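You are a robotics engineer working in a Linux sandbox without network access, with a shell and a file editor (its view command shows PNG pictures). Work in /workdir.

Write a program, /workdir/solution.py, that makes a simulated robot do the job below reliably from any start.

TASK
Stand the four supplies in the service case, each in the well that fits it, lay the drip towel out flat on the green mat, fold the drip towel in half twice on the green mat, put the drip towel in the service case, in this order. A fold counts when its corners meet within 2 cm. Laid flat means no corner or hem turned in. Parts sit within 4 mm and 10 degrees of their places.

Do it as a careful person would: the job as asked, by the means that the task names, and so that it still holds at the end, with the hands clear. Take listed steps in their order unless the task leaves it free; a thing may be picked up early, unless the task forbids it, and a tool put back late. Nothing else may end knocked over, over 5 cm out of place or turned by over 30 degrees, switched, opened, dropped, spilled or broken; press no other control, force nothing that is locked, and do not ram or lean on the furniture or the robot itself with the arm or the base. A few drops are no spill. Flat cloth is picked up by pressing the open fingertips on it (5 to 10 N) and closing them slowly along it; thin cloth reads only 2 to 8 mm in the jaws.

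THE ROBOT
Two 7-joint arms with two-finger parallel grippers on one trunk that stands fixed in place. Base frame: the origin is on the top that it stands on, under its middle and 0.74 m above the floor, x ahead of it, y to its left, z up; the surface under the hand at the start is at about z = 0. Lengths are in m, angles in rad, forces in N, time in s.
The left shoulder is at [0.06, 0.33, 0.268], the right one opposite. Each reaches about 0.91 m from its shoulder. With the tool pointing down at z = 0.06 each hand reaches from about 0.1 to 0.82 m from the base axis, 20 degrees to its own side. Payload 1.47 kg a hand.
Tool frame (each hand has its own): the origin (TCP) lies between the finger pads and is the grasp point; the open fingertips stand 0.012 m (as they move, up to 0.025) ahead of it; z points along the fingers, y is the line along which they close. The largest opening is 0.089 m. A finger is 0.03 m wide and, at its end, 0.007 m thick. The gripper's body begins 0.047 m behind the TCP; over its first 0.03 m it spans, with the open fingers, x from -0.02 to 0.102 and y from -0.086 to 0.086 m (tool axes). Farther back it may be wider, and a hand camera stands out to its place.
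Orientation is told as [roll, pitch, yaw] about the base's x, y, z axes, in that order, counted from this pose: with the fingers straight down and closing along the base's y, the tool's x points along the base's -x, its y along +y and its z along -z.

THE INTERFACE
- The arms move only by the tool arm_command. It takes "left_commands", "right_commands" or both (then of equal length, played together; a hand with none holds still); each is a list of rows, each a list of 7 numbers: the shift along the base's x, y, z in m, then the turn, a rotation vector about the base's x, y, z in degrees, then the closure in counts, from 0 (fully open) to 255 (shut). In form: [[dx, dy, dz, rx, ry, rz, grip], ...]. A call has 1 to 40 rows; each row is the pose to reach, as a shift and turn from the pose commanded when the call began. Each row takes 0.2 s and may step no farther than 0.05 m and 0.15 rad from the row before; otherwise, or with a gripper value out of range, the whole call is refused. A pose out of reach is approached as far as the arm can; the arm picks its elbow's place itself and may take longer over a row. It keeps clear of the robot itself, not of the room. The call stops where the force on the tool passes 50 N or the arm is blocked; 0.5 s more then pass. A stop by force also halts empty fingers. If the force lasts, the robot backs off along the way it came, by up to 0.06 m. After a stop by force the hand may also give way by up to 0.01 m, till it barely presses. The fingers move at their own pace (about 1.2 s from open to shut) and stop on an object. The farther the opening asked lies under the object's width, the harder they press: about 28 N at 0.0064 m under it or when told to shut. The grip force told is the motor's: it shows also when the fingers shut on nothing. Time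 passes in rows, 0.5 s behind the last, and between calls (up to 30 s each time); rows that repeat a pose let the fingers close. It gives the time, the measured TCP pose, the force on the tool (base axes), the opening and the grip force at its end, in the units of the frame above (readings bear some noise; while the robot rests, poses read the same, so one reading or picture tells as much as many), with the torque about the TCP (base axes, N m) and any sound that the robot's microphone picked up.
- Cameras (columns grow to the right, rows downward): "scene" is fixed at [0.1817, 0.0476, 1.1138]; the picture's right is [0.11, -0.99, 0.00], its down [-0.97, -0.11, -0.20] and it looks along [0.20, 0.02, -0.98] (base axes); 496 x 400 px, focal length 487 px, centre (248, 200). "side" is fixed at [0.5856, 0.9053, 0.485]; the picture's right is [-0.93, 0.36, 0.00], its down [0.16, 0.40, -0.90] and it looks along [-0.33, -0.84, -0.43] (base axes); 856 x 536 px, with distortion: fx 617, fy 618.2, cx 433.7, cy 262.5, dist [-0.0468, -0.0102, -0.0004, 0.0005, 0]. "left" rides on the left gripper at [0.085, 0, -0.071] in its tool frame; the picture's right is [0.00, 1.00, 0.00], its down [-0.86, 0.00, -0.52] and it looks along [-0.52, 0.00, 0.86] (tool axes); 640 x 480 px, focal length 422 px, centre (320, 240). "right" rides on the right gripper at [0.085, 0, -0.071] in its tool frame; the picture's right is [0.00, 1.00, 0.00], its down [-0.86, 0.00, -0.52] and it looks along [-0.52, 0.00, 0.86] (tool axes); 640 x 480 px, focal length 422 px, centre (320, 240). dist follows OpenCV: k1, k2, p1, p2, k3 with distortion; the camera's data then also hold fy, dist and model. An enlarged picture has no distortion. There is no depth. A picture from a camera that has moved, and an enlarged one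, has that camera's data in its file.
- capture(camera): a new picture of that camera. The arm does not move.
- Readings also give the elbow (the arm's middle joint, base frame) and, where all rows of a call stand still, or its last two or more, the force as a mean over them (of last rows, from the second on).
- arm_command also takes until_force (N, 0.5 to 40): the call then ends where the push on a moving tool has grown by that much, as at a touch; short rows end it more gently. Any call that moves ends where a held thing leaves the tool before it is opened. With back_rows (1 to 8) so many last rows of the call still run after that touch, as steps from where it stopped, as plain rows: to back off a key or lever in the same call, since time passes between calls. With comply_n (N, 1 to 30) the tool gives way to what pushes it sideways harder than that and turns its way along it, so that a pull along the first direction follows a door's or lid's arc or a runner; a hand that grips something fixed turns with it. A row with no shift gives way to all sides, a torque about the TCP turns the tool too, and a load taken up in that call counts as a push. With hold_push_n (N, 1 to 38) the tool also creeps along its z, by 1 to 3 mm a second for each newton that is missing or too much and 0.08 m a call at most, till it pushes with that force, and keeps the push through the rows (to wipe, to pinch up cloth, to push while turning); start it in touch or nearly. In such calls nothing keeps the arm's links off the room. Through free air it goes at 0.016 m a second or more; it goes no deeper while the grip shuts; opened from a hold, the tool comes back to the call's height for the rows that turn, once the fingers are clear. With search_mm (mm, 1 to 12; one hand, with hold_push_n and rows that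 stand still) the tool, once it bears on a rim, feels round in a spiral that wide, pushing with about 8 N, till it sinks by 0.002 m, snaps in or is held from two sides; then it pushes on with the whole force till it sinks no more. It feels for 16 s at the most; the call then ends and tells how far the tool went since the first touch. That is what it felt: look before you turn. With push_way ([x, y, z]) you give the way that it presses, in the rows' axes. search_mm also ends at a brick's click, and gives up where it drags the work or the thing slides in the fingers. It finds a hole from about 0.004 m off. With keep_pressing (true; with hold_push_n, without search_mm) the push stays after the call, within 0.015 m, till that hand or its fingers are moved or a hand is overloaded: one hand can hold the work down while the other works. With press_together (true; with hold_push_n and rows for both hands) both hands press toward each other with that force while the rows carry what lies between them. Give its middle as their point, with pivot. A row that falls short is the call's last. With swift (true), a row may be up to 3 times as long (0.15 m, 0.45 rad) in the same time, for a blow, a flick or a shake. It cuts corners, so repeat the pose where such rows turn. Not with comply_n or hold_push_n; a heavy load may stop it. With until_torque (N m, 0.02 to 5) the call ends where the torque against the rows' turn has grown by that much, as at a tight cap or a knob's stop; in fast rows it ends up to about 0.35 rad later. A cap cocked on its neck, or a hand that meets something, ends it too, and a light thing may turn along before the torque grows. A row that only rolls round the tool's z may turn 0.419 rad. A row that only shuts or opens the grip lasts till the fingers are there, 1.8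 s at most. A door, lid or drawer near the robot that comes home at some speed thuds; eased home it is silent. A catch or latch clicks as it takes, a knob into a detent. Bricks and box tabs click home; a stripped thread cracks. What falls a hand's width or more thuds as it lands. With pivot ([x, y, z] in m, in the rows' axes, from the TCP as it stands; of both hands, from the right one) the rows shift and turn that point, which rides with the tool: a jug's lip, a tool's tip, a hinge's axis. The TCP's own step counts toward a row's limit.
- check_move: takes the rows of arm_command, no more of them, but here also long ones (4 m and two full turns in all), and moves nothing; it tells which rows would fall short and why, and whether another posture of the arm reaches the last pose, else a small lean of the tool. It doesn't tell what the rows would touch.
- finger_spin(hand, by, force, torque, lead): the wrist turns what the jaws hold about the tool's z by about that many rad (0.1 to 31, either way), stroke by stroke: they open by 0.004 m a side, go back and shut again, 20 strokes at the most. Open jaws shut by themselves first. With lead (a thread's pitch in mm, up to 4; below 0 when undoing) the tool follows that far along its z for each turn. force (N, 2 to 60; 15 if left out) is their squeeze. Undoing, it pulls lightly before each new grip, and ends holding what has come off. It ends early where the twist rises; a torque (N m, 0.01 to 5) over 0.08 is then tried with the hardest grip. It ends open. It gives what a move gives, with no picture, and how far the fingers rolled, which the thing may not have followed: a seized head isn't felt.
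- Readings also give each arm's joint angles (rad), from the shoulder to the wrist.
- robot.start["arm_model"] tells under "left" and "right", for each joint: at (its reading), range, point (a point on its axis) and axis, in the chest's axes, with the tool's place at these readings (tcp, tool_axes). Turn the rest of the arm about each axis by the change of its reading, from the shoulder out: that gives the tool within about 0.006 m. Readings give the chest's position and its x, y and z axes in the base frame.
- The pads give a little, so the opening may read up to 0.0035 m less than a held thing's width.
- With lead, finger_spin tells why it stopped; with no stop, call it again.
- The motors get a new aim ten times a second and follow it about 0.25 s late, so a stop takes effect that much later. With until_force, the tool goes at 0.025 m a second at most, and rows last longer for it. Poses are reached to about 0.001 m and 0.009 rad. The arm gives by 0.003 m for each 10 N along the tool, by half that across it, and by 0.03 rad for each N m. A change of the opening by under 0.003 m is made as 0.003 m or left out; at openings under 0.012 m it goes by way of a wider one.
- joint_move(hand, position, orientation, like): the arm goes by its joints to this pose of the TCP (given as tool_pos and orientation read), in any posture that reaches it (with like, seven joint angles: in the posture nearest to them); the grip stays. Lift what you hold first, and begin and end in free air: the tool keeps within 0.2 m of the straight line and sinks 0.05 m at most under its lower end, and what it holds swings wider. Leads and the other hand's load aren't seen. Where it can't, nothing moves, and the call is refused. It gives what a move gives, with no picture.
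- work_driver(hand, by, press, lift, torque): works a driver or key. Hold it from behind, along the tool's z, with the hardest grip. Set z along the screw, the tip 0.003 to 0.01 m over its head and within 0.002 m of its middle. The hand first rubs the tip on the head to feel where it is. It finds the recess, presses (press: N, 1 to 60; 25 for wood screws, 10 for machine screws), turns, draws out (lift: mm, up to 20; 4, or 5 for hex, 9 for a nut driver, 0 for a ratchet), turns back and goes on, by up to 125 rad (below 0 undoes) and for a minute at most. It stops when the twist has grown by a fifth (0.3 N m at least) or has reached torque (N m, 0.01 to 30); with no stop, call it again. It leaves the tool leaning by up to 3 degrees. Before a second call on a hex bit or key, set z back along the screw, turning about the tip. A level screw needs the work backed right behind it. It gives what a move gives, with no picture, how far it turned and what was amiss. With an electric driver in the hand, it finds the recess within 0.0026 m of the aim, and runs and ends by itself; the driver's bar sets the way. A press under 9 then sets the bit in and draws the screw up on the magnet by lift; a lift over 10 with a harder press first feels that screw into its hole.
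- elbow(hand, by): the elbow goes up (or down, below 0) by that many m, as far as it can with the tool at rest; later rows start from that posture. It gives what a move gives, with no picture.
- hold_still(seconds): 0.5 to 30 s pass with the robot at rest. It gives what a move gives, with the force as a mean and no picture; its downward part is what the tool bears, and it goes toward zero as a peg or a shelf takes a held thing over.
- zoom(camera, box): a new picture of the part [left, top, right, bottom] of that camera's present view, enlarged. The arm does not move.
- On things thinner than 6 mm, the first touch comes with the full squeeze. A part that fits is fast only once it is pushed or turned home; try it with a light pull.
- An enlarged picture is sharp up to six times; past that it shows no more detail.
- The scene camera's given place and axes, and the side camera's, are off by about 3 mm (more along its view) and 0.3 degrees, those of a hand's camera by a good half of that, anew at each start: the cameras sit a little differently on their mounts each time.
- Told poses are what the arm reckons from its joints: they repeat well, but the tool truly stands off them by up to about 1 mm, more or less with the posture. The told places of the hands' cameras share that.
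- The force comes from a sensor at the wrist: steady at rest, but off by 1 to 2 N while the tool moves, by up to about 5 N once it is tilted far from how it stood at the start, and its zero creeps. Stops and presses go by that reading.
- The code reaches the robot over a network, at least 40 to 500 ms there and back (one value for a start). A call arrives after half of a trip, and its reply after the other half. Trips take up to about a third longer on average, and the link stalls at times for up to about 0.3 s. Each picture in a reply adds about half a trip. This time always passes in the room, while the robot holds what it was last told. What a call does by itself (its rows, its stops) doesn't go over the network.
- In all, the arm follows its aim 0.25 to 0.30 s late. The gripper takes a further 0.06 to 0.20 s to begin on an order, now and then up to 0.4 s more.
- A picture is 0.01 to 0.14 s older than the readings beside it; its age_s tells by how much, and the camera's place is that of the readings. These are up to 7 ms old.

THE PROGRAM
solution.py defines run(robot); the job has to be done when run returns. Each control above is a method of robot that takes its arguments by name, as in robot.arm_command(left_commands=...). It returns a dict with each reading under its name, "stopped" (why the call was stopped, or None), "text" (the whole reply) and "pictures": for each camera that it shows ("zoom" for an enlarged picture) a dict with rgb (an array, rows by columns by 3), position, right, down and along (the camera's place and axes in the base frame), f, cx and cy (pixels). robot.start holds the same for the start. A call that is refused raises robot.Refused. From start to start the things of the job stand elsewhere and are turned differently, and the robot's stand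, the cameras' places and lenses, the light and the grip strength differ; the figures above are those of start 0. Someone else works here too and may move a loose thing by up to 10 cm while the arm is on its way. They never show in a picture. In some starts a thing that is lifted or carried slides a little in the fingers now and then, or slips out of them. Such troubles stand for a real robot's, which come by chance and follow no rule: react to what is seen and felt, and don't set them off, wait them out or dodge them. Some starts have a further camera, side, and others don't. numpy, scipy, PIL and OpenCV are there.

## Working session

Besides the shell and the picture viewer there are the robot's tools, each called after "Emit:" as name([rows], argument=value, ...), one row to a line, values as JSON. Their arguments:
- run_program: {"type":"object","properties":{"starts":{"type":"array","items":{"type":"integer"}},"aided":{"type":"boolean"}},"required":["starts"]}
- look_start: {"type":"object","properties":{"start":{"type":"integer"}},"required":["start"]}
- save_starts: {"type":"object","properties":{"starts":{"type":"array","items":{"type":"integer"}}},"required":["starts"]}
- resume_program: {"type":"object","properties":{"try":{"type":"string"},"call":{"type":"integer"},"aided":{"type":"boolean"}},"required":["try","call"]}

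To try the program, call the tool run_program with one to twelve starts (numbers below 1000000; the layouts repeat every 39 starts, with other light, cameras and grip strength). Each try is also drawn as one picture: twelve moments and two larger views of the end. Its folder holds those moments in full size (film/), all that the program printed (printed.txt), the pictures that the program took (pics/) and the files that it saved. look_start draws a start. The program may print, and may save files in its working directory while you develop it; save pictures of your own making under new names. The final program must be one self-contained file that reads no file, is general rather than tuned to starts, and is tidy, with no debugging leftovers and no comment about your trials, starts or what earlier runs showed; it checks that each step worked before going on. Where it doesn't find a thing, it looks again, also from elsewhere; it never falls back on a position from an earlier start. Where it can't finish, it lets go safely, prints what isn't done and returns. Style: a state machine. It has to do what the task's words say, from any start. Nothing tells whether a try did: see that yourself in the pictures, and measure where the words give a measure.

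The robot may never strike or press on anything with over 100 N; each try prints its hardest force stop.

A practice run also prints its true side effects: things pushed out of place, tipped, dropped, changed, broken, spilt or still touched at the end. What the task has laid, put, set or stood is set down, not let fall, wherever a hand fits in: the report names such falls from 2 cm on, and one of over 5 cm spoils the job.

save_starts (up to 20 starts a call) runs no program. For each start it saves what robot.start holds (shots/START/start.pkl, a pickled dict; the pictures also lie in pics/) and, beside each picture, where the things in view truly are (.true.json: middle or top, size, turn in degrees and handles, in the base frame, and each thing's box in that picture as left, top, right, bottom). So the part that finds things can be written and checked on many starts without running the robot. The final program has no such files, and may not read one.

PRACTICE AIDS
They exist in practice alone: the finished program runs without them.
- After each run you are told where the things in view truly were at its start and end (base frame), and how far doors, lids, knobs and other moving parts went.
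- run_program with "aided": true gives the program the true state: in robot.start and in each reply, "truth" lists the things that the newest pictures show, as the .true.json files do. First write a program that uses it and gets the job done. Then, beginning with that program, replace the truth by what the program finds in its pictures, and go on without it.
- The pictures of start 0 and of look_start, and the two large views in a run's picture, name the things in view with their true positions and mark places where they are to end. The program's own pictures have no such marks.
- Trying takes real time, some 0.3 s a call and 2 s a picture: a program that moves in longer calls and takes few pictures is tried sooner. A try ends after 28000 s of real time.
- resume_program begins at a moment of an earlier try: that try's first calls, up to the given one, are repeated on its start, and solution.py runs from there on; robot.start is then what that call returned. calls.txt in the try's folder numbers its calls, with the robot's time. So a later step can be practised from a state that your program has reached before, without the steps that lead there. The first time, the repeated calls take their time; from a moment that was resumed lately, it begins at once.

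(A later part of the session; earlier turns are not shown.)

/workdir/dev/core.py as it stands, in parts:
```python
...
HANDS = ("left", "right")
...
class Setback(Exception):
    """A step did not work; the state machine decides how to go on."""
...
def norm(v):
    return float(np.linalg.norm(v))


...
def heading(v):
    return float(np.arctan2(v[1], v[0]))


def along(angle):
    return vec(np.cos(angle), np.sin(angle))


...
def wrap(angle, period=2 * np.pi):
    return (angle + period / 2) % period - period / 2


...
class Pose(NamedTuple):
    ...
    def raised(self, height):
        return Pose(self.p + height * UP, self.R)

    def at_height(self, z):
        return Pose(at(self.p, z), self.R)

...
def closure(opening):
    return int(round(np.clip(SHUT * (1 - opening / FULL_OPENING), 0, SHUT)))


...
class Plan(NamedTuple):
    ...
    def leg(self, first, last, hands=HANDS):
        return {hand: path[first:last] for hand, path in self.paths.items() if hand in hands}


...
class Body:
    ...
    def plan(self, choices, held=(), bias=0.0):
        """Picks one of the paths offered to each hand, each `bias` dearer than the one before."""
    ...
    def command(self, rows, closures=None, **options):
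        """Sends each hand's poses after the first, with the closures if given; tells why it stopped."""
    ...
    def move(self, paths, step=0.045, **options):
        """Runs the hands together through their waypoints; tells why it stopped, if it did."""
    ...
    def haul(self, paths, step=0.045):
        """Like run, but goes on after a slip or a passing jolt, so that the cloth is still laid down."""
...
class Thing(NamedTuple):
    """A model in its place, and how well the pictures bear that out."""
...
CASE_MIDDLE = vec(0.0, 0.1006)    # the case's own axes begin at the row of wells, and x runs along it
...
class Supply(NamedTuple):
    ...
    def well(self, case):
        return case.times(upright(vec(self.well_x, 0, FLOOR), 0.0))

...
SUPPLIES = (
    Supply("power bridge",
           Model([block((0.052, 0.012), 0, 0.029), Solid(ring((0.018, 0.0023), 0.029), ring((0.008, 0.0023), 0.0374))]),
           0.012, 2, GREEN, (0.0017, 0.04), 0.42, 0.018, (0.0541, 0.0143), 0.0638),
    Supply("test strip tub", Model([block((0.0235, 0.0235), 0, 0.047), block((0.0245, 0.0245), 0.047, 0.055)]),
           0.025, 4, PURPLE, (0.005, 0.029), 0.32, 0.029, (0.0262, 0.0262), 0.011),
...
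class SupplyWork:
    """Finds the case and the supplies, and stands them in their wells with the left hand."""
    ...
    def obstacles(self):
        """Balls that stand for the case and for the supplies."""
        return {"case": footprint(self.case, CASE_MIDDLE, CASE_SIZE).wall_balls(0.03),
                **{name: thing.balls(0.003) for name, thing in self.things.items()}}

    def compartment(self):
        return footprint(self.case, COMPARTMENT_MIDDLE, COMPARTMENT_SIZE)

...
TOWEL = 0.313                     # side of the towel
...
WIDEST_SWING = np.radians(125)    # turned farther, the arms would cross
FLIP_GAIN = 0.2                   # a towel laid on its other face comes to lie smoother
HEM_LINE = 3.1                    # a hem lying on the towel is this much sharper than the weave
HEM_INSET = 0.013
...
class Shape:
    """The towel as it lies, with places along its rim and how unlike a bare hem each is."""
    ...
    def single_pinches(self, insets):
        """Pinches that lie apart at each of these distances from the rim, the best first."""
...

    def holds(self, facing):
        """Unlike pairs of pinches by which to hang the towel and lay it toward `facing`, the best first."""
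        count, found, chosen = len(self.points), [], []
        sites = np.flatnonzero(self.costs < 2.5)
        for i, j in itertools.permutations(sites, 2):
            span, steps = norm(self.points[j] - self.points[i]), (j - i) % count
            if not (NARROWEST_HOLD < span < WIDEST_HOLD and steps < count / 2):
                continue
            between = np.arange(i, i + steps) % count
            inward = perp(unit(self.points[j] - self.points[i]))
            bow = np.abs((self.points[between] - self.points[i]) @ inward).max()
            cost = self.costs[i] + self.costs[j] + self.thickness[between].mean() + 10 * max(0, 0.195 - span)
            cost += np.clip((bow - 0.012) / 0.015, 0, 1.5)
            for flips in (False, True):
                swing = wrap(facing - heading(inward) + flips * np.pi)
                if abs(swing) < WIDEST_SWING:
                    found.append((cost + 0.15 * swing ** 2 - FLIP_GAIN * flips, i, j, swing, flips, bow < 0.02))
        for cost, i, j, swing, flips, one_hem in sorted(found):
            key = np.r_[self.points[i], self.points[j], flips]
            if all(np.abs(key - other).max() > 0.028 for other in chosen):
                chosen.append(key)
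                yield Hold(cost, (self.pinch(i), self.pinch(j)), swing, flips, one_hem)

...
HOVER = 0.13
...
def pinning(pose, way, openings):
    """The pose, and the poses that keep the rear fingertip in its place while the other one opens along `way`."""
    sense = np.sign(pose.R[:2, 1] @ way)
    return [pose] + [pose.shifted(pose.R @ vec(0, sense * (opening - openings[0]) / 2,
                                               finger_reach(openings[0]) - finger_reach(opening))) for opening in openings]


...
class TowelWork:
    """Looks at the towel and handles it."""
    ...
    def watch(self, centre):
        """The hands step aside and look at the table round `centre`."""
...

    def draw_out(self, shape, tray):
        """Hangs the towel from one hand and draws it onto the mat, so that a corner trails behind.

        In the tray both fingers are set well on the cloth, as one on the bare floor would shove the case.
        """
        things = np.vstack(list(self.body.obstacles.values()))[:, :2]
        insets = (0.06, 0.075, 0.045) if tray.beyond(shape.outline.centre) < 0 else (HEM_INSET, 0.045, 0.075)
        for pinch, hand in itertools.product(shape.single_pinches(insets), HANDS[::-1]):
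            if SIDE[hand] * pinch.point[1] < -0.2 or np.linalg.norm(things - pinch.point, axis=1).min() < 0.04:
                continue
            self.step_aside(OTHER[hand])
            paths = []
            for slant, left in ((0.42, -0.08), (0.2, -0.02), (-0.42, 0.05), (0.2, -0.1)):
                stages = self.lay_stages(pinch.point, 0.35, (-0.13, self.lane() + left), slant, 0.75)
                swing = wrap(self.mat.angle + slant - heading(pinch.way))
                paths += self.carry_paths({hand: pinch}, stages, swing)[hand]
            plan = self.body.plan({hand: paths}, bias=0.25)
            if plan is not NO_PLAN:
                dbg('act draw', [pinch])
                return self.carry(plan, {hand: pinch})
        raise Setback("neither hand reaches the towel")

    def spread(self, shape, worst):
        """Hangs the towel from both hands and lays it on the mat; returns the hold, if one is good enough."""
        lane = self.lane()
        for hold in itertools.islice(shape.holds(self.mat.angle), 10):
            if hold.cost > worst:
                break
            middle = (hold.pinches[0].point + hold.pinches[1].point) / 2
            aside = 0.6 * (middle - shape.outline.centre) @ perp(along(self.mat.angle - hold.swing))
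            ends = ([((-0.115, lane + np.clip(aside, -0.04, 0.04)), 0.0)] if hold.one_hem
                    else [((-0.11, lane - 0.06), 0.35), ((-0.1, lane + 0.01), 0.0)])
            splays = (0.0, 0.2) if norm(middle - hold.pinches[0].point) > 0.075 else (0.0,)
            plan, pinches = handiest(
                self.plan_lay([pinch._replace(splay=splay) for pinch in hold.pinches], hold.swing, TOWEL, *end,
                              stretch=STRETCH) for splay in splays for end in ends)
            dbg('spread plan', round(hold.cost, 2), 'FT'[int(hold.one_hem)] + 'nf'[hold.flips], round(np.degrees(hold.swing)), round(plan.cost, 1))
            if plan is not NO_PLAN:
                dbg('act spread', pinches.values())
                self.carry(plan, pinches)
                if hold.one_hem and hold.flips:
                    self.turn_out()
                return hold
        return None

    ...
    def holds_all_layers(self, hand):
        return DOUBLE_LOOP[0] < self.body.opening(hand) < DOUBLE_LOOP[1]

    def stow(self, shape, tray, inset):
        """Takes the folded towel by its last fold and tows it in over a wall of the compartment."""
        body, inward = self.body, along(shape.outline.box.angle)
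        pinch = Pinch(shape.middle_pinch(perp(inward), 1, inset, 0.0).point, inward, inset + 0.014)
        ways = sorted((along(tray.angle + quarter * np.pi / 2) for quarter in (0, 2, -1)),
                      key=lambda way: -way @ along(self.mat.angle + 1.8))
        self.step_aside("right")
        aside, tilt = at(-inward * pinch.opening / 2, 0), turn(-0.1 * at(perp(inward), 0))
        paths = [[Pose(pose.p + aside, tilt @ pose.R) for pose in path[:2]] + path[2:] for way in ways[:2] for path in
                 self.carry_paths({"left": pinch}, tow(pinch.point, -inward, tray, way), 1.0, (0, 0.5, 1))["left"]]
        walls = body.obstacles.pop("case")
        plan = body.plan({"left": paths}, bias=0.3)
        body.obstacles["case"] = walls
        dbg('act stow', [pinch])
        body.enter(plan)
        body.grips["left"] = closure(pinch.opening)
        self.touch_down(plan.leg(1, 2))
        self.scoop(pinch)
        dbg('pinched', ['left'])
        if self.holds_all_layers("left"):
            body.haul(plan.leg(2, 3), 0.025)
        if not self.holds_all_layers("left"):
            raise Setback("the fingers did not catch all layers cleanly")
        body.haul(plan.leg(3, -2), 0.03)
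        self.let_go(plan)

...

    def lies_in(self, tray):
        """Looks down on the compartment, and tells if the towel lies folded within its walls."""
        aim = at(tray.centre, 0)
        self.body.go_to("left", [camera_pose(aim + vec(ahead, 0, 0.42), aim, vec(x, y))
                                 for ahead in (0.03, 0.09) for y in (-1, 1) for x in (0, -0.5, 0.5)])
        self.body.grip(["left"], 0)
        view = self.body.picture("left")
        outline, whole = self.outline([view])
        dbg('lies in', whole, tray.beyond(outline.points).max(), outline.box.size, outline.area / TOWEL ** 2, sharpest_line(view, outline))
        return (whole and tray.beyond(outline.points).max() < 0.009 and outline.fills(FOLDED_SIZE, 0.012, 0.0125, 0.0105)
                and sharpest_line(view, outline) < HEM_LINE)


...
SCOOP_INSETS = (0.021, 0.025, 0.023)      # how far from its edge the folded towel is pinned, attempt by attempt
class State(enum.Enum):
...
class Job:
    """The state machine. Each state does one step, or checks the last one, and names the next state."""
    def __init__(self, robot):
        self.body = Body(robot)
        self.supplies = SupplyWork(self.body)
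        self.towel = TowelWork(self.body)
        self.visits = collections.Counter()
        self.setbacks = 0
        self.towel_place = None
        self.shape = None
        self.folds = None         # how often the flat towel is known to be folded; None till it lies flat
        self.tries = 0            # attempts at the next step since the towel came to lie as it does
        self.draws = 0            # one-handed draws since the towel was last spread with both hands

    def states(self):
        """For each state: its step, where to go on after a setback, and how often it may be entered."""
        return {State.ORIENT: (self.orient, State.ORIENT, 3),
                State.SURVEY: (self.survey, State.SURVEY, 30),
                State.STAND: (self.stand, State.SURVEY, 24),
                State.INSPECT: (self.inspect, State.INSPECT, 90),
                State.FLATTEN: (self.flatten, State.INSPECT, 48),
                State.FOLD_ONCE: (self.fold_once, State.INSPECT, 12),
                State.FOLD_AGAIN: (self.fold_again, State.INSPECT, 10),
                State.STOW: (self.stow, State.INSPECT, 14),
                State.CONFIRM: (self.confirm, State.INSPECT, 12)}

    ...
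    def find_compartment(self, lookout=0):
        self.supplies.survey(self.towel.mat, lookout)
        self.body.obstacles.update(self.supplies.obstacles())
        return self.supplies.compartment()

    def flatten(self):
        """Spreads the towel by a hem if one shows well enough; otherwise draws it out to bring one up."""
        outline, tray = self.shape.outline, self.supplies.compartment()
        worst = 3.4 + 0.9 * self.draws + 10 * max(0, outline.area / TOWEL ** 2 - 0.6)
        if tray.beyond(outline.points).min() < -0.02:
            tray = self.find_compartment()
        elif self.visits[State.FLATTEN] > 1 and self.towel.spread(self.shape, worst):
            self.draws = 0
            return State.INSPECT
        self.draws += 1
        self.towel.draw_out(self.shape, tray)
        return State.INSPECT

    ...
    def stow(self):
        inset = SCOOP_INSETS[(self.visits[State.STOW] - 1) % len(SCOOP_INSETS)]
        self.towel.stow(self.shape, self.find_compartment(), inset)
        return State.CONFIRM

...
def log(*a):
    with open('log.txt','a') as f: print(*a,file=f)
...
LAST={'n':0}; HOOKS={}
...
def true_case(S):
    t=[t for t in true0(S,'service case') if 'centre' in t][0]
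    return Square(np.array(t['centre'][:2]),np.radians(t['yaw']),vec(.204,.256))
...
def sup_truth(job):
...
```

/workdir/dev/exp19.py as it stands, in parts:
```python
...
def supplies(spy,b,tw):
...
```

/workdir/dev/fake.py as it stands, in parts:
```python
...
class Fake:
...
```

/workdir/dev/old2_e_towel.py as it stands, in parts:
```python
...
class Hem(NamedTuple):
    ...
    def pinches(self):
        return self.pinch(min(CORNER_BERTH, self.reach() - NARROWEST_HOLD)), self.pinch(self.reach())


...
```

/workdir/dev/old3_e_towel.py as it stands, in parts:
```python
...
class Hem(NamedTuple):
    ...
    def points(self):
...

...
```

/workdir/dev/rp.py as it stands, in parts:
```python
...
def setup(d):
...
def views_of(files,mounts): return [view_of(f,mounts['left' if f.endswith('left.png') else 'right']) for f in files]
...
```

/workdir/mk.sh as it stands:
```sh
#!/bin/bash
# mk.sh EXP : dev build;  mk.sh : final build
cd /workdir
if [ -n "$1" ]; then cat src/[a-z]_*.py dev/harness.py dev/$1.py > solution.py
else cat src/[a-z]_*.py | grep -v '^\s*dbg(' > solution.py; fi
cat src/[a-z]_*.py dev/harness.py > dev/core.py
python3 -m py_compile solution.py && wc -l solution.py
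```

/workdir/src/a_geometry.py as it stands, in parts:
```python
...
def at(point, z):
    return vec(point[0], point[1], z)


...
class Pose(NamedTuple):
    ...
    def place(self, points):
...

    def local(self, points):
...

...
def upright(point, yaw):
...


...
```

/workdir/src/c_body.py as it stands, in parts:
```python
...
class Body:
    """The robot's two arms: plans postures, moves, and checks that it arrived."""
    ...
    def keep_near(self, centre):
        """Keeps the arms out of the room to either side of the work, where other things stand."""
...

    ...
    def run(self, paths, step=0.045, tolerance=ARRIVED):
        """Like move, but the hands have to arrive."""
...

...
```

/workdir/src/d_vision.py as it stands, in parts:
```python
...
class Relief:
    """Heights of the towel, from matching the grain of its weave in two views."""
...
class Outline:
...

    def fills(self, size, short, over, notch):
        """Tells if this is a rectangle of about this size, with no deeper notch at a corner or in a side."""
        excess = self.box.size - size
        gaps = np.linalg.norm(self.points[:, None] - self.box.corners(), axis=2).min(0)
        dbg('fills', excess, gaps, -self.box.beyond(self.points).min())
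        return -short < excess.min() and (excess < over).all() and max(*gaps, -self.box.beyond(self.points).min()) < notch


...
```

```bash
cd /workdir && cp -r src dev/src_bak_ctx15 && python3 - <<'EOF'
import re
def sub(f,a,b):
    s=open(f).read(); assert s.count(a)==1,(f,a,s.count(a)); open(f,'w').write(s.replace(a,b))
V,G,H='src/d_vision.py','src/g_towel.py','src/h_job.py'
sub(V,'''    def fills(self, size, short, over, notch):
        """Tells if this is a rectangle of about this size, with no deeper notch at a corner or in a side."""
        excess = self.box.size - size
        gaps = np.linalg.norm(self.points[:, None] - self.box.corners(), axis=2).min(0)
''','''    def corner_gaps(self):
        """How far the rim falls short of each corner of its box."""
        return np.linalg.norm(self.points[:, None] - self.box.corners(), axis=2).min(0)

    def fills(self, size, short, over, notch):
        """Tells if this is a rectangle of about this size, with no deeper notch at a corner or in a side."""
        excess, gaps = self.box.size - size, self.corner_gaps()
''')
sub(G,'''HEM_LINE = 3.1 ''','''CURL_GAIN = 0.7                   # and a corner that curls up lies flat once it trails face down
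HEM_LINE = 3.1 ''')
sub(G,'''    def holds(self, facing):
        """Unlike pairs of pinches by which to hang the towel and lay it toward `facing`, the best first."""
        count, found, chosen = len(self.points), [], []
''','''    def curled_corners(self, facing):
        """The trailing corners of the all but open towel that fall short, as they curl up."""
        outline, corners = self.outline, self.outline.box.corners()
        trailing = (corners - outline.centre) @ along(facing) > 0
        return corners[trailing & (outline.corner_gaps() > 0.014) & (outline.area > 0.9 * TOWEL ** 2)]

    def holds(self, facing):
        """Unlike pairs of pinches by which to hang the towel and lay it toward `facing`, the best first."""
        count, curled, found, chosen = len(self.points), self.curled_corners(facing), [], []
''')
sub(G,'''            for flips in (False, True):
                swing = wrap(facing - heading(inward) + flips * np.pi)
                if abs(swing) < WIDEST_SWING:
                    found.append((cost + 0.15 * swing ** 2 - FLIP_GAIN * flips, i, j, swing, flips, bow < 0.02))
''','''            gain = FLIP_GAIN + CURL_GAIN * np.sum((curled - self.points[i]) @ inward > TOWEL / 2)
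            for flips in (False, True):
                swing = wrap(facing - heading(inward) + flips * np.pi)
                if abs(swing) < WIDEST_SWING:
                    found.append((cost + 0.15 * swing ** 2 - gain * flips, i, j, swing, flips, bow < 0.02))
''')
sub(G,'''    def draw_out(self, shape, tray):''','''    def draw_out(self, shape, tray, skip):''')
sub(G,'''        for pinch, hand in itertools.product(shape.single_pinches(insets), HANDS[::-1]):
''','''        pinches = shape.single_pinches(insets)
        for pinch, hand in itertools.product(pinches[skip:] + pinches[:skip], HANDS[::-1]):
''')
sub(G,'''    def spread(self, shape, worst):''','''    def spread(self, shape, worst, skip):''')
sub(G,'''itertools.islice(shape.holds(self.mat.angle), 10):''','''itertools.islice(shape.holds(self.mat.angle), skip, skip + 12):''')
sub(G,'''        if self.holds_all_layers("left"):
            body.haul(plan.leg(2, 3), 0.025)
        if not self.holds_all_layers("left"):
            raise Setback("the fingers did not catch all layers cleanly")
        body.haul(plan.leg(3, -2), 0.03)
''','''        self.lift_edge(pinch, plan.paths["left"][2])
        body.haul(plan.leg(3, -4), 0.03)
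        body.haul(plan.leg(-4, -2), 0.008)
''')
sub(G,'''    def lies_in(self, tray):''','''    def lift_edge(self, pinch, goal):
        """Lifts the scooped edge by stages; if layers slip out, lays it back where it was."""
        body, low = self.body, self.body.pose("left").raised(0.004)
        for pose in (low.raised(0.005), low.raised(0.017), goal):
            body.haul({"left": [pose]}, 0.025)
            if not self.holds_all_layers("left"):
                body.move({"left": [low]}, 0.01)
                openings = (0.0, 0.014, 0.022)
                body.command({"left": pinning(low, -pinch.way, openings)}, [closure(opening) for opening in openings])
                body.move({"left": [body.pose("left").at_height(HOVER)]}, 0.02)
                raise Setback("the fingers did not catch all layers cleanly")

    def lies_in(self, tray):''')
sub(H,'''        self.draws = 0            # one-handed draws since the towel was last spread with both hands
''','''        self.draws = 0            # one-handed draws since the towel was last spread with both hands
        self.misses = 0           # attempts at flattening that came to nothing, in a row
''')
sub(H,'''                State.INSPECT: (self.inspect, State.INSPECT, 90),
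                State.FLATTEN: (self.flatten, State.INSPECT, 48),
                State.FOLD_ONCE: (self.fold_once, State.INSPECT, 12),
                State.FOLD_AGAIN: (self.fold_again, State.INSPECT, 10),
                State.STOW: (self.stow, State.INSPECT, 14),
                State.CONFIRM: (self.confirm, State.INSPECT, 12)}''','''                State.INSPECT: (self.inspect, State.INSPECT, 130),
                State.FLATTEN: (self.flatten, State.INSPECT, 80),
                State.FOLD_ONCE: (self.fold_once, State.INSPECT, 20),
                State.FOLD_AGAIN: (self.fold_again, State.INSPECT, 18),
                State.STOW: (self.stow, State.INSPECT, 24),
                State.CONFIRM: (self.confirm, State.INSPECT, 20)}''')
sub(H,'''        """Spreads the towel by a hem if one shows well enough; otherwise draws it out to bring one up."""
        outline, tray = self.shape.outline, self.supplies.compartment()
''','''        """Spreads the towel by a hem if one shows well enough; otherwise draws it out to bring one up.

        After a miss the best places to take it are passed over.
        """
        outline, tray = self.shape.outline, self.supplies.compartment()
        skip, self.misses = self.misses % 4 * 2, self.misses + 1
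''')
sub(H,'''self.towel.spread(self.shape, worst):
            self.draws = 0
            return State.INSPECT
        self.draws += 1
        self.towel.draw_out(self.shape, tray)
''','''self.towel.spread(self.shape, worst, skip):
            self.draws = self.misses = 0
            return State.INSPECT
        self.draws += 1
        self.towel.draw_out(self.shape, tray, skip)
        self.misses = 0
''')
sub(H,'''        inset = SCOOP_INSETS[(self.visits[State.STOW] - 1) % len(SCOOP_INSETS)]
        self.towel.stow(self.shape, self.find_compartment(), inset)
''','''        self.towel.stow(self.shape, self.find_compartment(), SCOOP_INSETS[self.tries])
''')
EOF
cat src/[a-z]_*.py dev/harness.py > dev/core.py; python3 -m py_compile dev/core.py; cat dev/t5.py; cat dev/fake.py | head -80; sed -n 108,130p src/d_vision.py
```

```text
from fake import *
import sys
COST=[]
core.dbg=lambda t,*a:(COST.append(a[0]) if t=="enter" else print(t,*a) if t=="spread plan" and os.environ.get("D") else None)
def poly(pts):
    blob=np.zeros(MAP_SHAPE,np.uint8); cv2.fillPoly(blob,[((pts-MAP_CORNER)/MAP_CELL)[:,::-1].astype(np.int32)],1); return Shape(Outline(blob),lambda p:np.full(p.shape[:-1],0.002))
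def sq(c,a,b_,ang): return poly(Square(c,ang,vec(a,b_)).corners())
core.calibrate=lambda l,m:({h:np.zeros(6) for h in HANDS},m)
STEPS=sys.argv[1].split(',')
for S in map(int,sys.argv[2:]):
    rng=np.random.default_rng()
    R=Fake(S); b=Body(R); w=TowelWork(b); R.verbose=bool(os.environ.get("V")); R.held=0.004
    w.mat=true_mat(S); core.find_mat=lambda v:w.mat; b.keep_near(w.mat.centre)
    sw=SupplyWork(b); c=true_case(S); sw.case=upright(at(c.place(*-CASE_MIDDLE),0),c.angle); sw.things={s.name:Thing(s.model,s.well(sw.case)) for s in SUPPLIES}
    b.obstacles.update(sw.obstacles()); b.obstacles['scrap']=Square(w.mat.place(-0.16,-0.285),0,SCRAP_TRAY).wall_balls(0.025)
    tw=true0(S,'drip towel'); o=poly(np.array(tw[0]['corners'])[:,:2]) if tw else sq(w.mat.place(0.05,-0.3),0.2,0.13,0.2)
    b.pictures=lambda h:[None]*len(h)
    if os.environ.get('D'): diagnose(b)
    rem=max(0,-0.12-w.mat.place(0,w.lane())[1]); out=[]; ol=w.let_go; LG=[]
    def let_go(plan): LG.append(max(np.arccos(min(1,-P[-3].R[2,2])) for P in plan.paths.values())); P=list(plan.paths.values())[0]; LG.insert(0,np.degrees(heading(P[-3].p-P[-4].p))); w.landed=w.mat.local(np.mean([P[-3].p[:2] for P in plan.paths.values()],0))[1]; ol(plan)
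    w.let_go=let_go
    def step(name,f):
        if name not in STEPS and STEPS!=['all']: return
        try:
            if name!='cal': w.watch(w.mat.place(0,-0.25) if name=='draw' else w.mat.centre)
            t0=time.time(); n=len(COST); r=f(); out.append(f"{name} {max(COST[n:]+[0]):.1f}/{time.time()-t0:.0f}s"+(' NONE' if r is None and name[:2]=='sp' else '')+(f' lean {LG[-1]:.2f} hd {LG[0]:.0f} y{w.landed:.2f}' if name in('f2','stow') else ''))
        except Setback as e: out.append(f'{name} FAIL {e}')
    step('cal',lambda:w.align_cameras(None))
    step('draw',lambda:w.draw_out(o,sw.compartment()))
    h=w.mat.place(-0.13,-0.1); d=along(0.42); n=perp(d)
    cone=poly(np.array([h,h+0.27*d-0.1*n,h+0.37*d,h+0.27*d+0.1*n])); cone.costs[(cone.points-h)@d<0.27]=9; cone.costs[(cone.points-h)@d>0.27]*=0.3
    step('spV',lambda:w.spread(cone,9))
    step('spread',lambda:w.spread(sq(w.mat.place(0.04,-0.03),.31,.31,rng.uniform(-0.6,0.6)),3))
    step('f1',lambda:w.fold_once(sq(w.mat.place(0.02,w.lane()),.31,.31,rng.normal(0,0.05))))
    step('f2',lambda:w.fold_again(sq(w.mat.place(0.01-0.35*rem,w.lane()),.155,.31,rng.normal(-1.6*rem,0.04))))
    step('stow',lambda:w.stow(sq(w.mat.place(0.09,w.landed),.16,.16,rng.normal(0,0.04)),sw.compartment(),0.021))
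    tr=sw.compartment(); step('fetch',lambda:w.draw_out(sq(tr.place(*rng.uniform(-0.015,0.015,2)),.16,.16,tr.angle+rng.normal(0,0.08)),tr))
    print(S,' | '.join(out),flush=True)
# kinematic fake robot for offline dry runs (pictures from a list of files)
from off import *
import copy
class Fake:
    class Refused(Exception): pass
    def __init__(s,S,read=None):
        s.start=pickle.load(open(f'/workdir/shots/{S}/start.pkl','rb')); s.arms={h:Arm(h,s.start) for h in HANDS}
        s.r={k:v for k,v in s.start.items() if k.startswith(('left_','right_'))}
        if read: s.r.update(read); s.start.update(read)
        s.r['stopped']=None; s.calls=0; s.t=0; s.verbose=False; s.held=0.003
    def setq(s,h,q):
        p,R,_,_=s.arms[h].forward(q[None]); s.r[h+'_joint angles']=q.tolist(); s.r[h+'_tool_pos']=p[0].tolist()
        s.r[h+'_orientation']=Rotation.from_matrix(R[0]@FINGERS_DOWN).as_euler('xyz').tolist()
    def pose(s,h): return Pose(np.array(s.r[h+'_tool_pos']),Rotation.from_euler('xyz',s.r[h+'_orientation']).as_matrix()@FINGERS_DOWN)
    def joint_move(s,hand,position,orientation,like):
        P=Pose(np.array(position),Rotation.from_euler('xyz',orientation).as_matrix()@FINGERS_DOWN)
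        q,m=s.arms[hand].approach(np.array(like)[None],P,5); s.setq(hand,q[0]); s.calls+=1; s.t+=3
        if s.verbose: print('  joint',hand,P.p,np.round(orientation,2))
        return dict(s.r)
    def arm_command(s,left_commands=None,right_commands=None,**k):
        for h,rows in (('left',left_commands),('right',right_commands)):
            if not rows: continue
            assert 1<=len(rows)<=40
            P=s.pose(h); q=np.array(s.r[h+'_joint angles'])[None]; prev=np.zeros(7); pR=np.eye(3)
            for row in np.array(rows,float):
                R=turn(np.radians(row[3:6]))
                assert norm(row[:3]-prev[:3])<=0.05 and norm(rotvec_between(pR,R))<=0.15,(row,prev)
                prev,pR=row,R; q,m=s.arms[h].approach(q,Pose(P.p+row[:3],R@P.R),3)
            s.setq(h,q[0]); s.r[h+'_width']=max(FULL_OPENING*(1-row[6]/255),s.held); n=len(rows)
            if s.verbose: print('  cmd',h,len(rows),s.pose(h).p,np.round(s.r[h+'_orientation'],2),row[6],k,np.round(q[0],1),np.round(m,4))
        s.calls+=1; s.t+=0.2*n+0.7
        return dict(s.r)
def diagnose(b):
    op=b.plan
    def plan(ch,held=(),bias=0.0):
        P=op(ch,held,bias)
        if P is NO_PLAN:
            offered={(h,i):p for h in ch for i,p in enumerate(ch[h])}; rows=subdivide(offered,0.06,0.2); found={h:[] for h in ch}
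            for (h,i),p in offered.items():
                rt=b.routes(h,rows[h,i],p,i,h in held); found[h]+=rt
                if not rt:
                    if h in held:
                        arm=b.arms[h]; q=b.joints(h)[None]
                        for k,pp in enumerate(rows[h,i]):
                            m,miss=arm.approach(q,pp,2); T=terms(arm,m); T['jerk']=penalty(0.7-np.abs(m-q).max(1),0.45); T['miss']=UNFIT*(miss>0.003); q=m
                            if sum(T.values())[0]>=UNFIT: print('    held',h,i,k,len(rows[h,i]),pp.p,{n:round(float(v[0]),1) for n,v in T.items() if v[0]>1}); break
                    else: print('    ',h,i,why(b,h,p),'crowd',round(b.crowding(np.array([r.p+HAND_BALLS[:,:3]@r.R.T for r in rows[h,i]]))))
            print('   found',{h:len(v) for h,v in found.items()})
            if len(found)==2 and all(found.values()):
                G=[(gap_between(a.balls,c.balls).min(),gap_between(a.balls,c.balls).argmin(),a.choice,c.choice) for a,c in itertools.product(*found.values())]
                print('   best gap',max(G),'n ok',sum(g[0]>0 for g in G))
                a,c=max(itertools.product(*found.values()),key=lambda t:gap_between(t[0].balls,t[1].balls).min()); k=max(G)[1]
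                D=np.linalg.norm(a.balls[k][:,None]-c.balls[k][None],axis=-1)-BALL_RADII[:,None]-BALL_RADII; print('   balls',np.unravel_index(D.argmin(),D.shape),len(a.balls))
        return P
    b.plan=plan


class Square(NamedTuple):
    """A rectangle on the table: `angle` is that of its first side."""
    centre: np.ndarray
    angle: float
    size: np.ndarray

    @classmethod
    def around(cls, points):
        centre, size, degrees = cv2.minAreaRect(np.float32(points * 1000))
        angle = wrap(np.radians(degrees), np.pi / 2)
        if abs(wrap(angle - np.radians(degrees), np.pi)) > 1:
            size = size[::-1]
        return cls(np.array(centre) / 1000, angle, np.array(size) / 1000)

    def place(self, ahead, left):
        return self.centre + ahead * along(self.angle) + left * perp(along(self.angle))

    def local(self, points):
        return (points - self.centre) @ np.array([along(self.angle), perp(along(self.angle))]).T

    def corners(self):
```

```bash
cd /workdir/dev && cat > t7.py <<'EOF'
from fake import *
import rp,sys
core.dbg=lambda t,*a:(OUT.append('['+' '.join(map(str,a))+']') if t=="spread plan" else None)
for a in sys.argv[1:]:
    S,ns=a.split(':'); d=f'/workdir/runs/045_start{S}'; w0,mounts,ev=rp.setup(d); S=int(S)%39
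    for n in ns.split(','):
        OUT=[]
        vs=rp.views_of(dict(ev)[int(n)],mounts); o,_=w0.outline(vs); shape=Shape(o,Relief(vs,w0.mat,o.points))
        R=Fake(S); b=Body(R); w=TowelWork(b); R.held=0.004; w.mat=w0.mat; b.keep_near(w.mat.centre)
        sw=SupplyWork(b); c=true_case(S); sw.case=upright(at(c.place(*-CASE_MIDDLE),0),c.angle); sw.things={s.name:Thing(s.model,s.well(sw.case)) for s in SUPPLIES}
        b.obstacles.update(sw.obstacles()); b.obstacles.update(w0.body.obstacles); b.pictures=lambda h:[None]*len(h)
        w.watch(w.mat.place(0,-0.03)); t0=time.time(); h=w.spread(shape,7,0)
        print(a.split(':')[0],n,(o.corner_gaps()*1000).round(),len(shape.curled_corners(w.mat.angle)),*OUT,'%.0fs'%(time.time()-t0),h and np.round(w.mat.local((h.pinches[0].point+h.pinches[1].point)/2),2),flush=True)
EOF
(python3 t7.py 965774:1050,1072,1093,1115,1136,1179,1221,1264 533249:237,261,307 > /tmp/a.txt 2>&1 &); python3 t7.py 153782:747,769,792,836,857,902,947,634,660 932505:167 66124:823,846 2>&1; sleep 5; cat /tmp/a.txt
```

```text
153782 747 [13.  2. 19.  5.] 0 [0.4 Tf -7 1.7] 2s [ 0.11 -0.01]
153782 769 [ 5. 15.  8.  6.] 0 [0.88 Tf 84 1000.0] [1.03 Tf 84 5.1] 4s [-0.02 -0.17]
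153782 792 [ 4.  7.  5. 31.] 1 [0.33 Tf -96 6.4] 3s [-0.05  0.11]
153782 836 [ 3.  3.  5. 21.] 1 [0.57 Tf -6 1.6] 2s [0.09 0.01]
153782 857 [ 5.  4. 26.  2.] 0 [0.74 Tf -19 1.8] 2s [0.07 0.01]
153782 902 [10.  3.  5. 21.] 1 [0.46 Tf -93 5.8] 3s [-0.02  0.11]
153782 947 [13.  8.  4.  2.] 0 [1.36 Tf -90 5.5] 3s [-0.02  0.09]
153782 634 [28.  5.  2. 10.] 1 [0.55 Tf 94 5.5] 3s [-0.01 -0.18]
153782 660 [24.  2. 12.  5.] 1 [-0.02 Tf 91 1000.0] [0.29 Tf 91 6.1] 4s [-0.03 -0.17]
932505 167 [41.  3. 61. 60.] 0 [0.35 Tf -102 1.9] 3s [-0.03  0.05]
66124 823 [ 5.  6. 30.  6.] 0 [0.24 Tf 6 2.1] 2s [ 0.14 -0.05]
66124 846 [10.  2.  3.  9.] 0 [0.33 Tf -11 2.0] 2s [0.1  0.03]
965774 1050 [ 4. 19.  2. 12.] 0 [0.55 Tf -4 1.1] 2s [ 0.12 -0.01]
965774 1072 [26.  2. 54.  4.] 1 [0.07 Tf 6 1.1] 2s [ 0.11 -0.06]
965774 1093 [ 4. 23.  3. 16.] 1 [0.18 Tf -7 1.2] 2s [0.11 0.01]
965774 1115 [24.  2. 28.  4.] 1 [-0.3 Tf 86 1000.0] [-0.07 Tf 86 1000.0] [0.05 Tf 87 1000.0] [0.18 Tf -6 1.1] 5s [ 0.15 -0.01]
965774 1136 [ 3. 22.  3. 20.] 1 [0.04 Tf -97 1.2] 3s [-0.03  0.12]
965774 1179 [ 2. 18.  5. 11.] 0 [0.36 Tf -8 1.1] 2s [ 0.12 -0.  ]
965774 1221 [ 4. 21.  2. 15.] 1 [-0.04 Tf -90 1.4] 3s [-0.02  0.11]
965774 1264 [22.  2. 15.  1.] 1 [-0.18 Tf 90 1000.0] [-0.04 Tf 90 1000.0] [0.21 Tf 90 1000.0] [0.29 Tf 89 1000.0] [0.43 Tf 90 1000.0] [0.49 Tf 90 1000.0] [0.65 Tf -91 2.1] 7s [-0.01  0.11]
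533249 237 [ 7.  2. 16.  4.] 0 [0.07 Tf 4 1.9] 2s [0.12 0.02]
533249 261 [ 4.  6.  2. 24.] 1 [-0.52 Tf -83 5.1] 3s [-0.01  0.16]
533249 307 [ 3.  4.  1. 23.] 1 [-0.39 Tf -87 5.5] 3s [-0.01  0.17]
```

```bash
cd /workdir && python3 - <<'EOF'
def sub(f,a,b):
    s=open(f).read(); assert s.count(a)==1,(f,a,s.count(a)); open(f,'w').write(s.replace(a,b))
G='src/g_towel.py'
sub(G,'''CURL_GAIN = 0.7                   # and a corner that curls up lies flat once it trails face down
''','''CURL_COST = 0.8                   # a curled corner tucks under if it leads face down, and stays if laid as before
''')
sub(G,'''            gain = FLIP_GAIN + CURL_GAIN * np.sum((curled - self.points[i]) @ inward > TOWEL / 2)
''','''            leading = np.sum((curled - self.points[i]) @ inward < TOWEL / 2)
''')
sub(G,'''                    found.append((cost + 0.15 * swing ** 2 - gain * flips, i, j, swing, flips, bow < 0.02))
''','''                    extra = CURL_COST * leading - FLIP_GAIN if flips else CURL_COST * len(curled) * max(0, np.cos(swing))
                    found.append((cost + 0.15 * swing ** 2 + extra, i, j, swing, flips, bow < 0.02))
''')
EOF
cat src/[a-z]_*.py dev/harness.py > dev/core.py; cd dev; (python3 t7.py 965774:1050,1072,1093,1115,1136,1179,1221,1264 533249:237,261,307 > /tmp/a.txt 2>&1 &); python3 t7.py 153782:747,769,792,836,857,902,947,634,660 932505:167 66124:823,846 2>&1; sleep 5; cat /tmp/a.txt
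```

```text
153782 747 [13.  2. 19.  5.] 0 [0.4 Tf -7 1.7] 2s [ 0.11 -0.01]
153782 769 [ 5. 15.  8.  6.] 0 [0.88 Tf 84 1000.0] [1.03 Tf 84 5.1] 4s [-0.02 -0.17]
153782 792 [ 4.  7.  5. 31.] 1 [1.03 Tf -96 6.4] 3s [-0.05  0.11]
153782 836 [ 3.  3.  5. 21.] 1 [1.37 Tf -6 1.6] 2s [0.09 0.01]
153782 857 [ 5.  4. 26.  2.] 0 [0.74 Tf -19 1.8] 2s [0.07 0.01]
153782 902 [10.  3.  5. 21.] 1 [1.07 Tn -94 2.6] 2s [ 0.01 -0.18]
153782 947 [13.  8.  4.  2.] 0 [1.36 Tf -90 5.5] 3s [-0.02  0.09]
153782 634 [28.  5.  2. 10.] 1 [1.25 Tf 94 5.5] 3s [-0.01 -0.18]
153782 660 [24.  2. 12.  5.] 1 [0.68 Tf 91 1000.0] [0.87 Tn 91 1.9] 3s [-0.02  0.11]
932505 167 [41.  3. 61. 60.] 0 [0.35 Tf -102 1.9] 3s [-0.03  0.05]
66124 823 [ 5.  6. 30.  6.] 0 [0.24 Tf 6 2.1] 2s [ 0.14 -0.05]
66124 846 [10.  2.  3.  9.] 0 [0.33 Tf -11 2.0] 2s [0.1  0.03]
965774 1050 [ 4. 19.  2. 12.] 0 [0.55 Tf -4 1.1] 2s [ 0.12 -0.01]
965774 1072 [26.  2. 54.  4.] 1 [0.87 Tf 6 1.1] 2s [ 0.11 -0.06]
965774 1093 [ 4. 23.  3. 16.] 1 [0.74 Tn -99 1000.0] [0.94 Tn -98 1000.0] [0.96 Tf -98 2.7] 5s [-0.03  0.13]
965774 1115 [24.  2. 28.  4.] 1 [0.4 Tf 86 1000.0] [0.63 Tf 86 1000.0] [0.66 Tn -94 1000.0] [0.75 Tf 87 1000.0] [0.9 Tn 85 2.3] 7s [-0.03  0.12]
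965774 1136 [ 3. 22.  3. 20.] 1 [0.74 Tf -97 1.2] 3s [-0.03  0.12]
965774 1179 [ 2. 18.  5. 11.] 0 [0.36 Tf -8 1.1] 2s [ 0.12 -0.  ]
965774 1221 [ 4. 21.  2. 15.] 1 [0.57 Tn -90 1000.0] [0.66 Tf -90 1.4] 4s [-0.02  0.11]
965774 1264 [22.  2. 15.  1.] 1 [0.52 Tf 90 1000.0] [0.66 Tf 90 1000.0] [0.72 Tn -90 1000.0] [0.85 Tn 89 6.8] 5s [-0.01  0.11]
533249 237 [ 7.  2. 16.  4.] 0 [0.07 Tf 4 1.9] 2s [0.12 0.02]
533249 261 [ 4.  6.  2. 24.] 1 [0.18 Tf -83 5.1] 3s [-0.01  0.16]
533249 307 [ 3.  4.  1. 23.] 1 [0.31 Tf -87 5.5] 3s [-0.01  0.17]
```

```bash
cd /workdir && cat > dev/exp23.py <<'EOF'

def experiment(spy,S):
    LAST['S']=S%39; LAST['cams']=spy.start['pictures']; log('cams',list(LAST['cams']))
    job=Job(spy); w=job.towel; b=job.body
    oldsurvey=job.supplies.survey
    def survey(*a): oldsurvey(*a); sup_truth(job)
    job.supplies.survey=survey
    oldconfirm=job.confirm
    def confirm():
        r=oldconfirm(); log('variant',r.name)
        return State.INSPECT if time.time()-spy.t0<1750 else r
    job.confirm=confirm
    oldstates=job.states
    def states():
        d=oldstates()
        if time.time()-spy.t0>2450: d[State.FLATTEN]=(None,None,0)
        return d
    job.states=states
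    job.run()
EOF
./mk.sh exp23; cd dev; sed -i 's/w.draw_out(o,sw.compartment())/w.draw_out(o,sw.compartment(),0)/; s/w.spread(cone,9)/w.spread(cone,9,0)/; s/rng.uniform(-0.6,0.6)),3))/rng.uniform(-0.6,0.6)),3,2))/; s/rng.normal(0,0.08)),tr))/rng.normal(0,0.08)),tr,2))/' t5.py; python3 t5.py draw,spread,f2,stow,fetch 17 5; python3 - <<'EOF'
import random
random.seed(46)
print([random.randrange(1000,25000)*39+l for l in (17,5,19,2,15,9,25,27,37,20,36,33)])
EOF
```

```text
2248 solution.py
17 draw 1.2/3s | spread 2.4/2s | f2 6.6/12s lean 0.75 hd 180 y0.09 | stow 1.7/1s lean 0.45 hd 131 y0.34 | fetch 2.7/2s
5 draw 5.2/2s | spread 4.4/2s | f2 7.6/9s lean 0.75 hd 180 y-0.06 | stow 2.3/2s lean 0.10 hd 91 y0.39 | fetch 3.9/2s
[136595, 550178, 90070, 791195, 789024, 331041, 849913, 698088, 233218, 784973, 726606, 80139]
```

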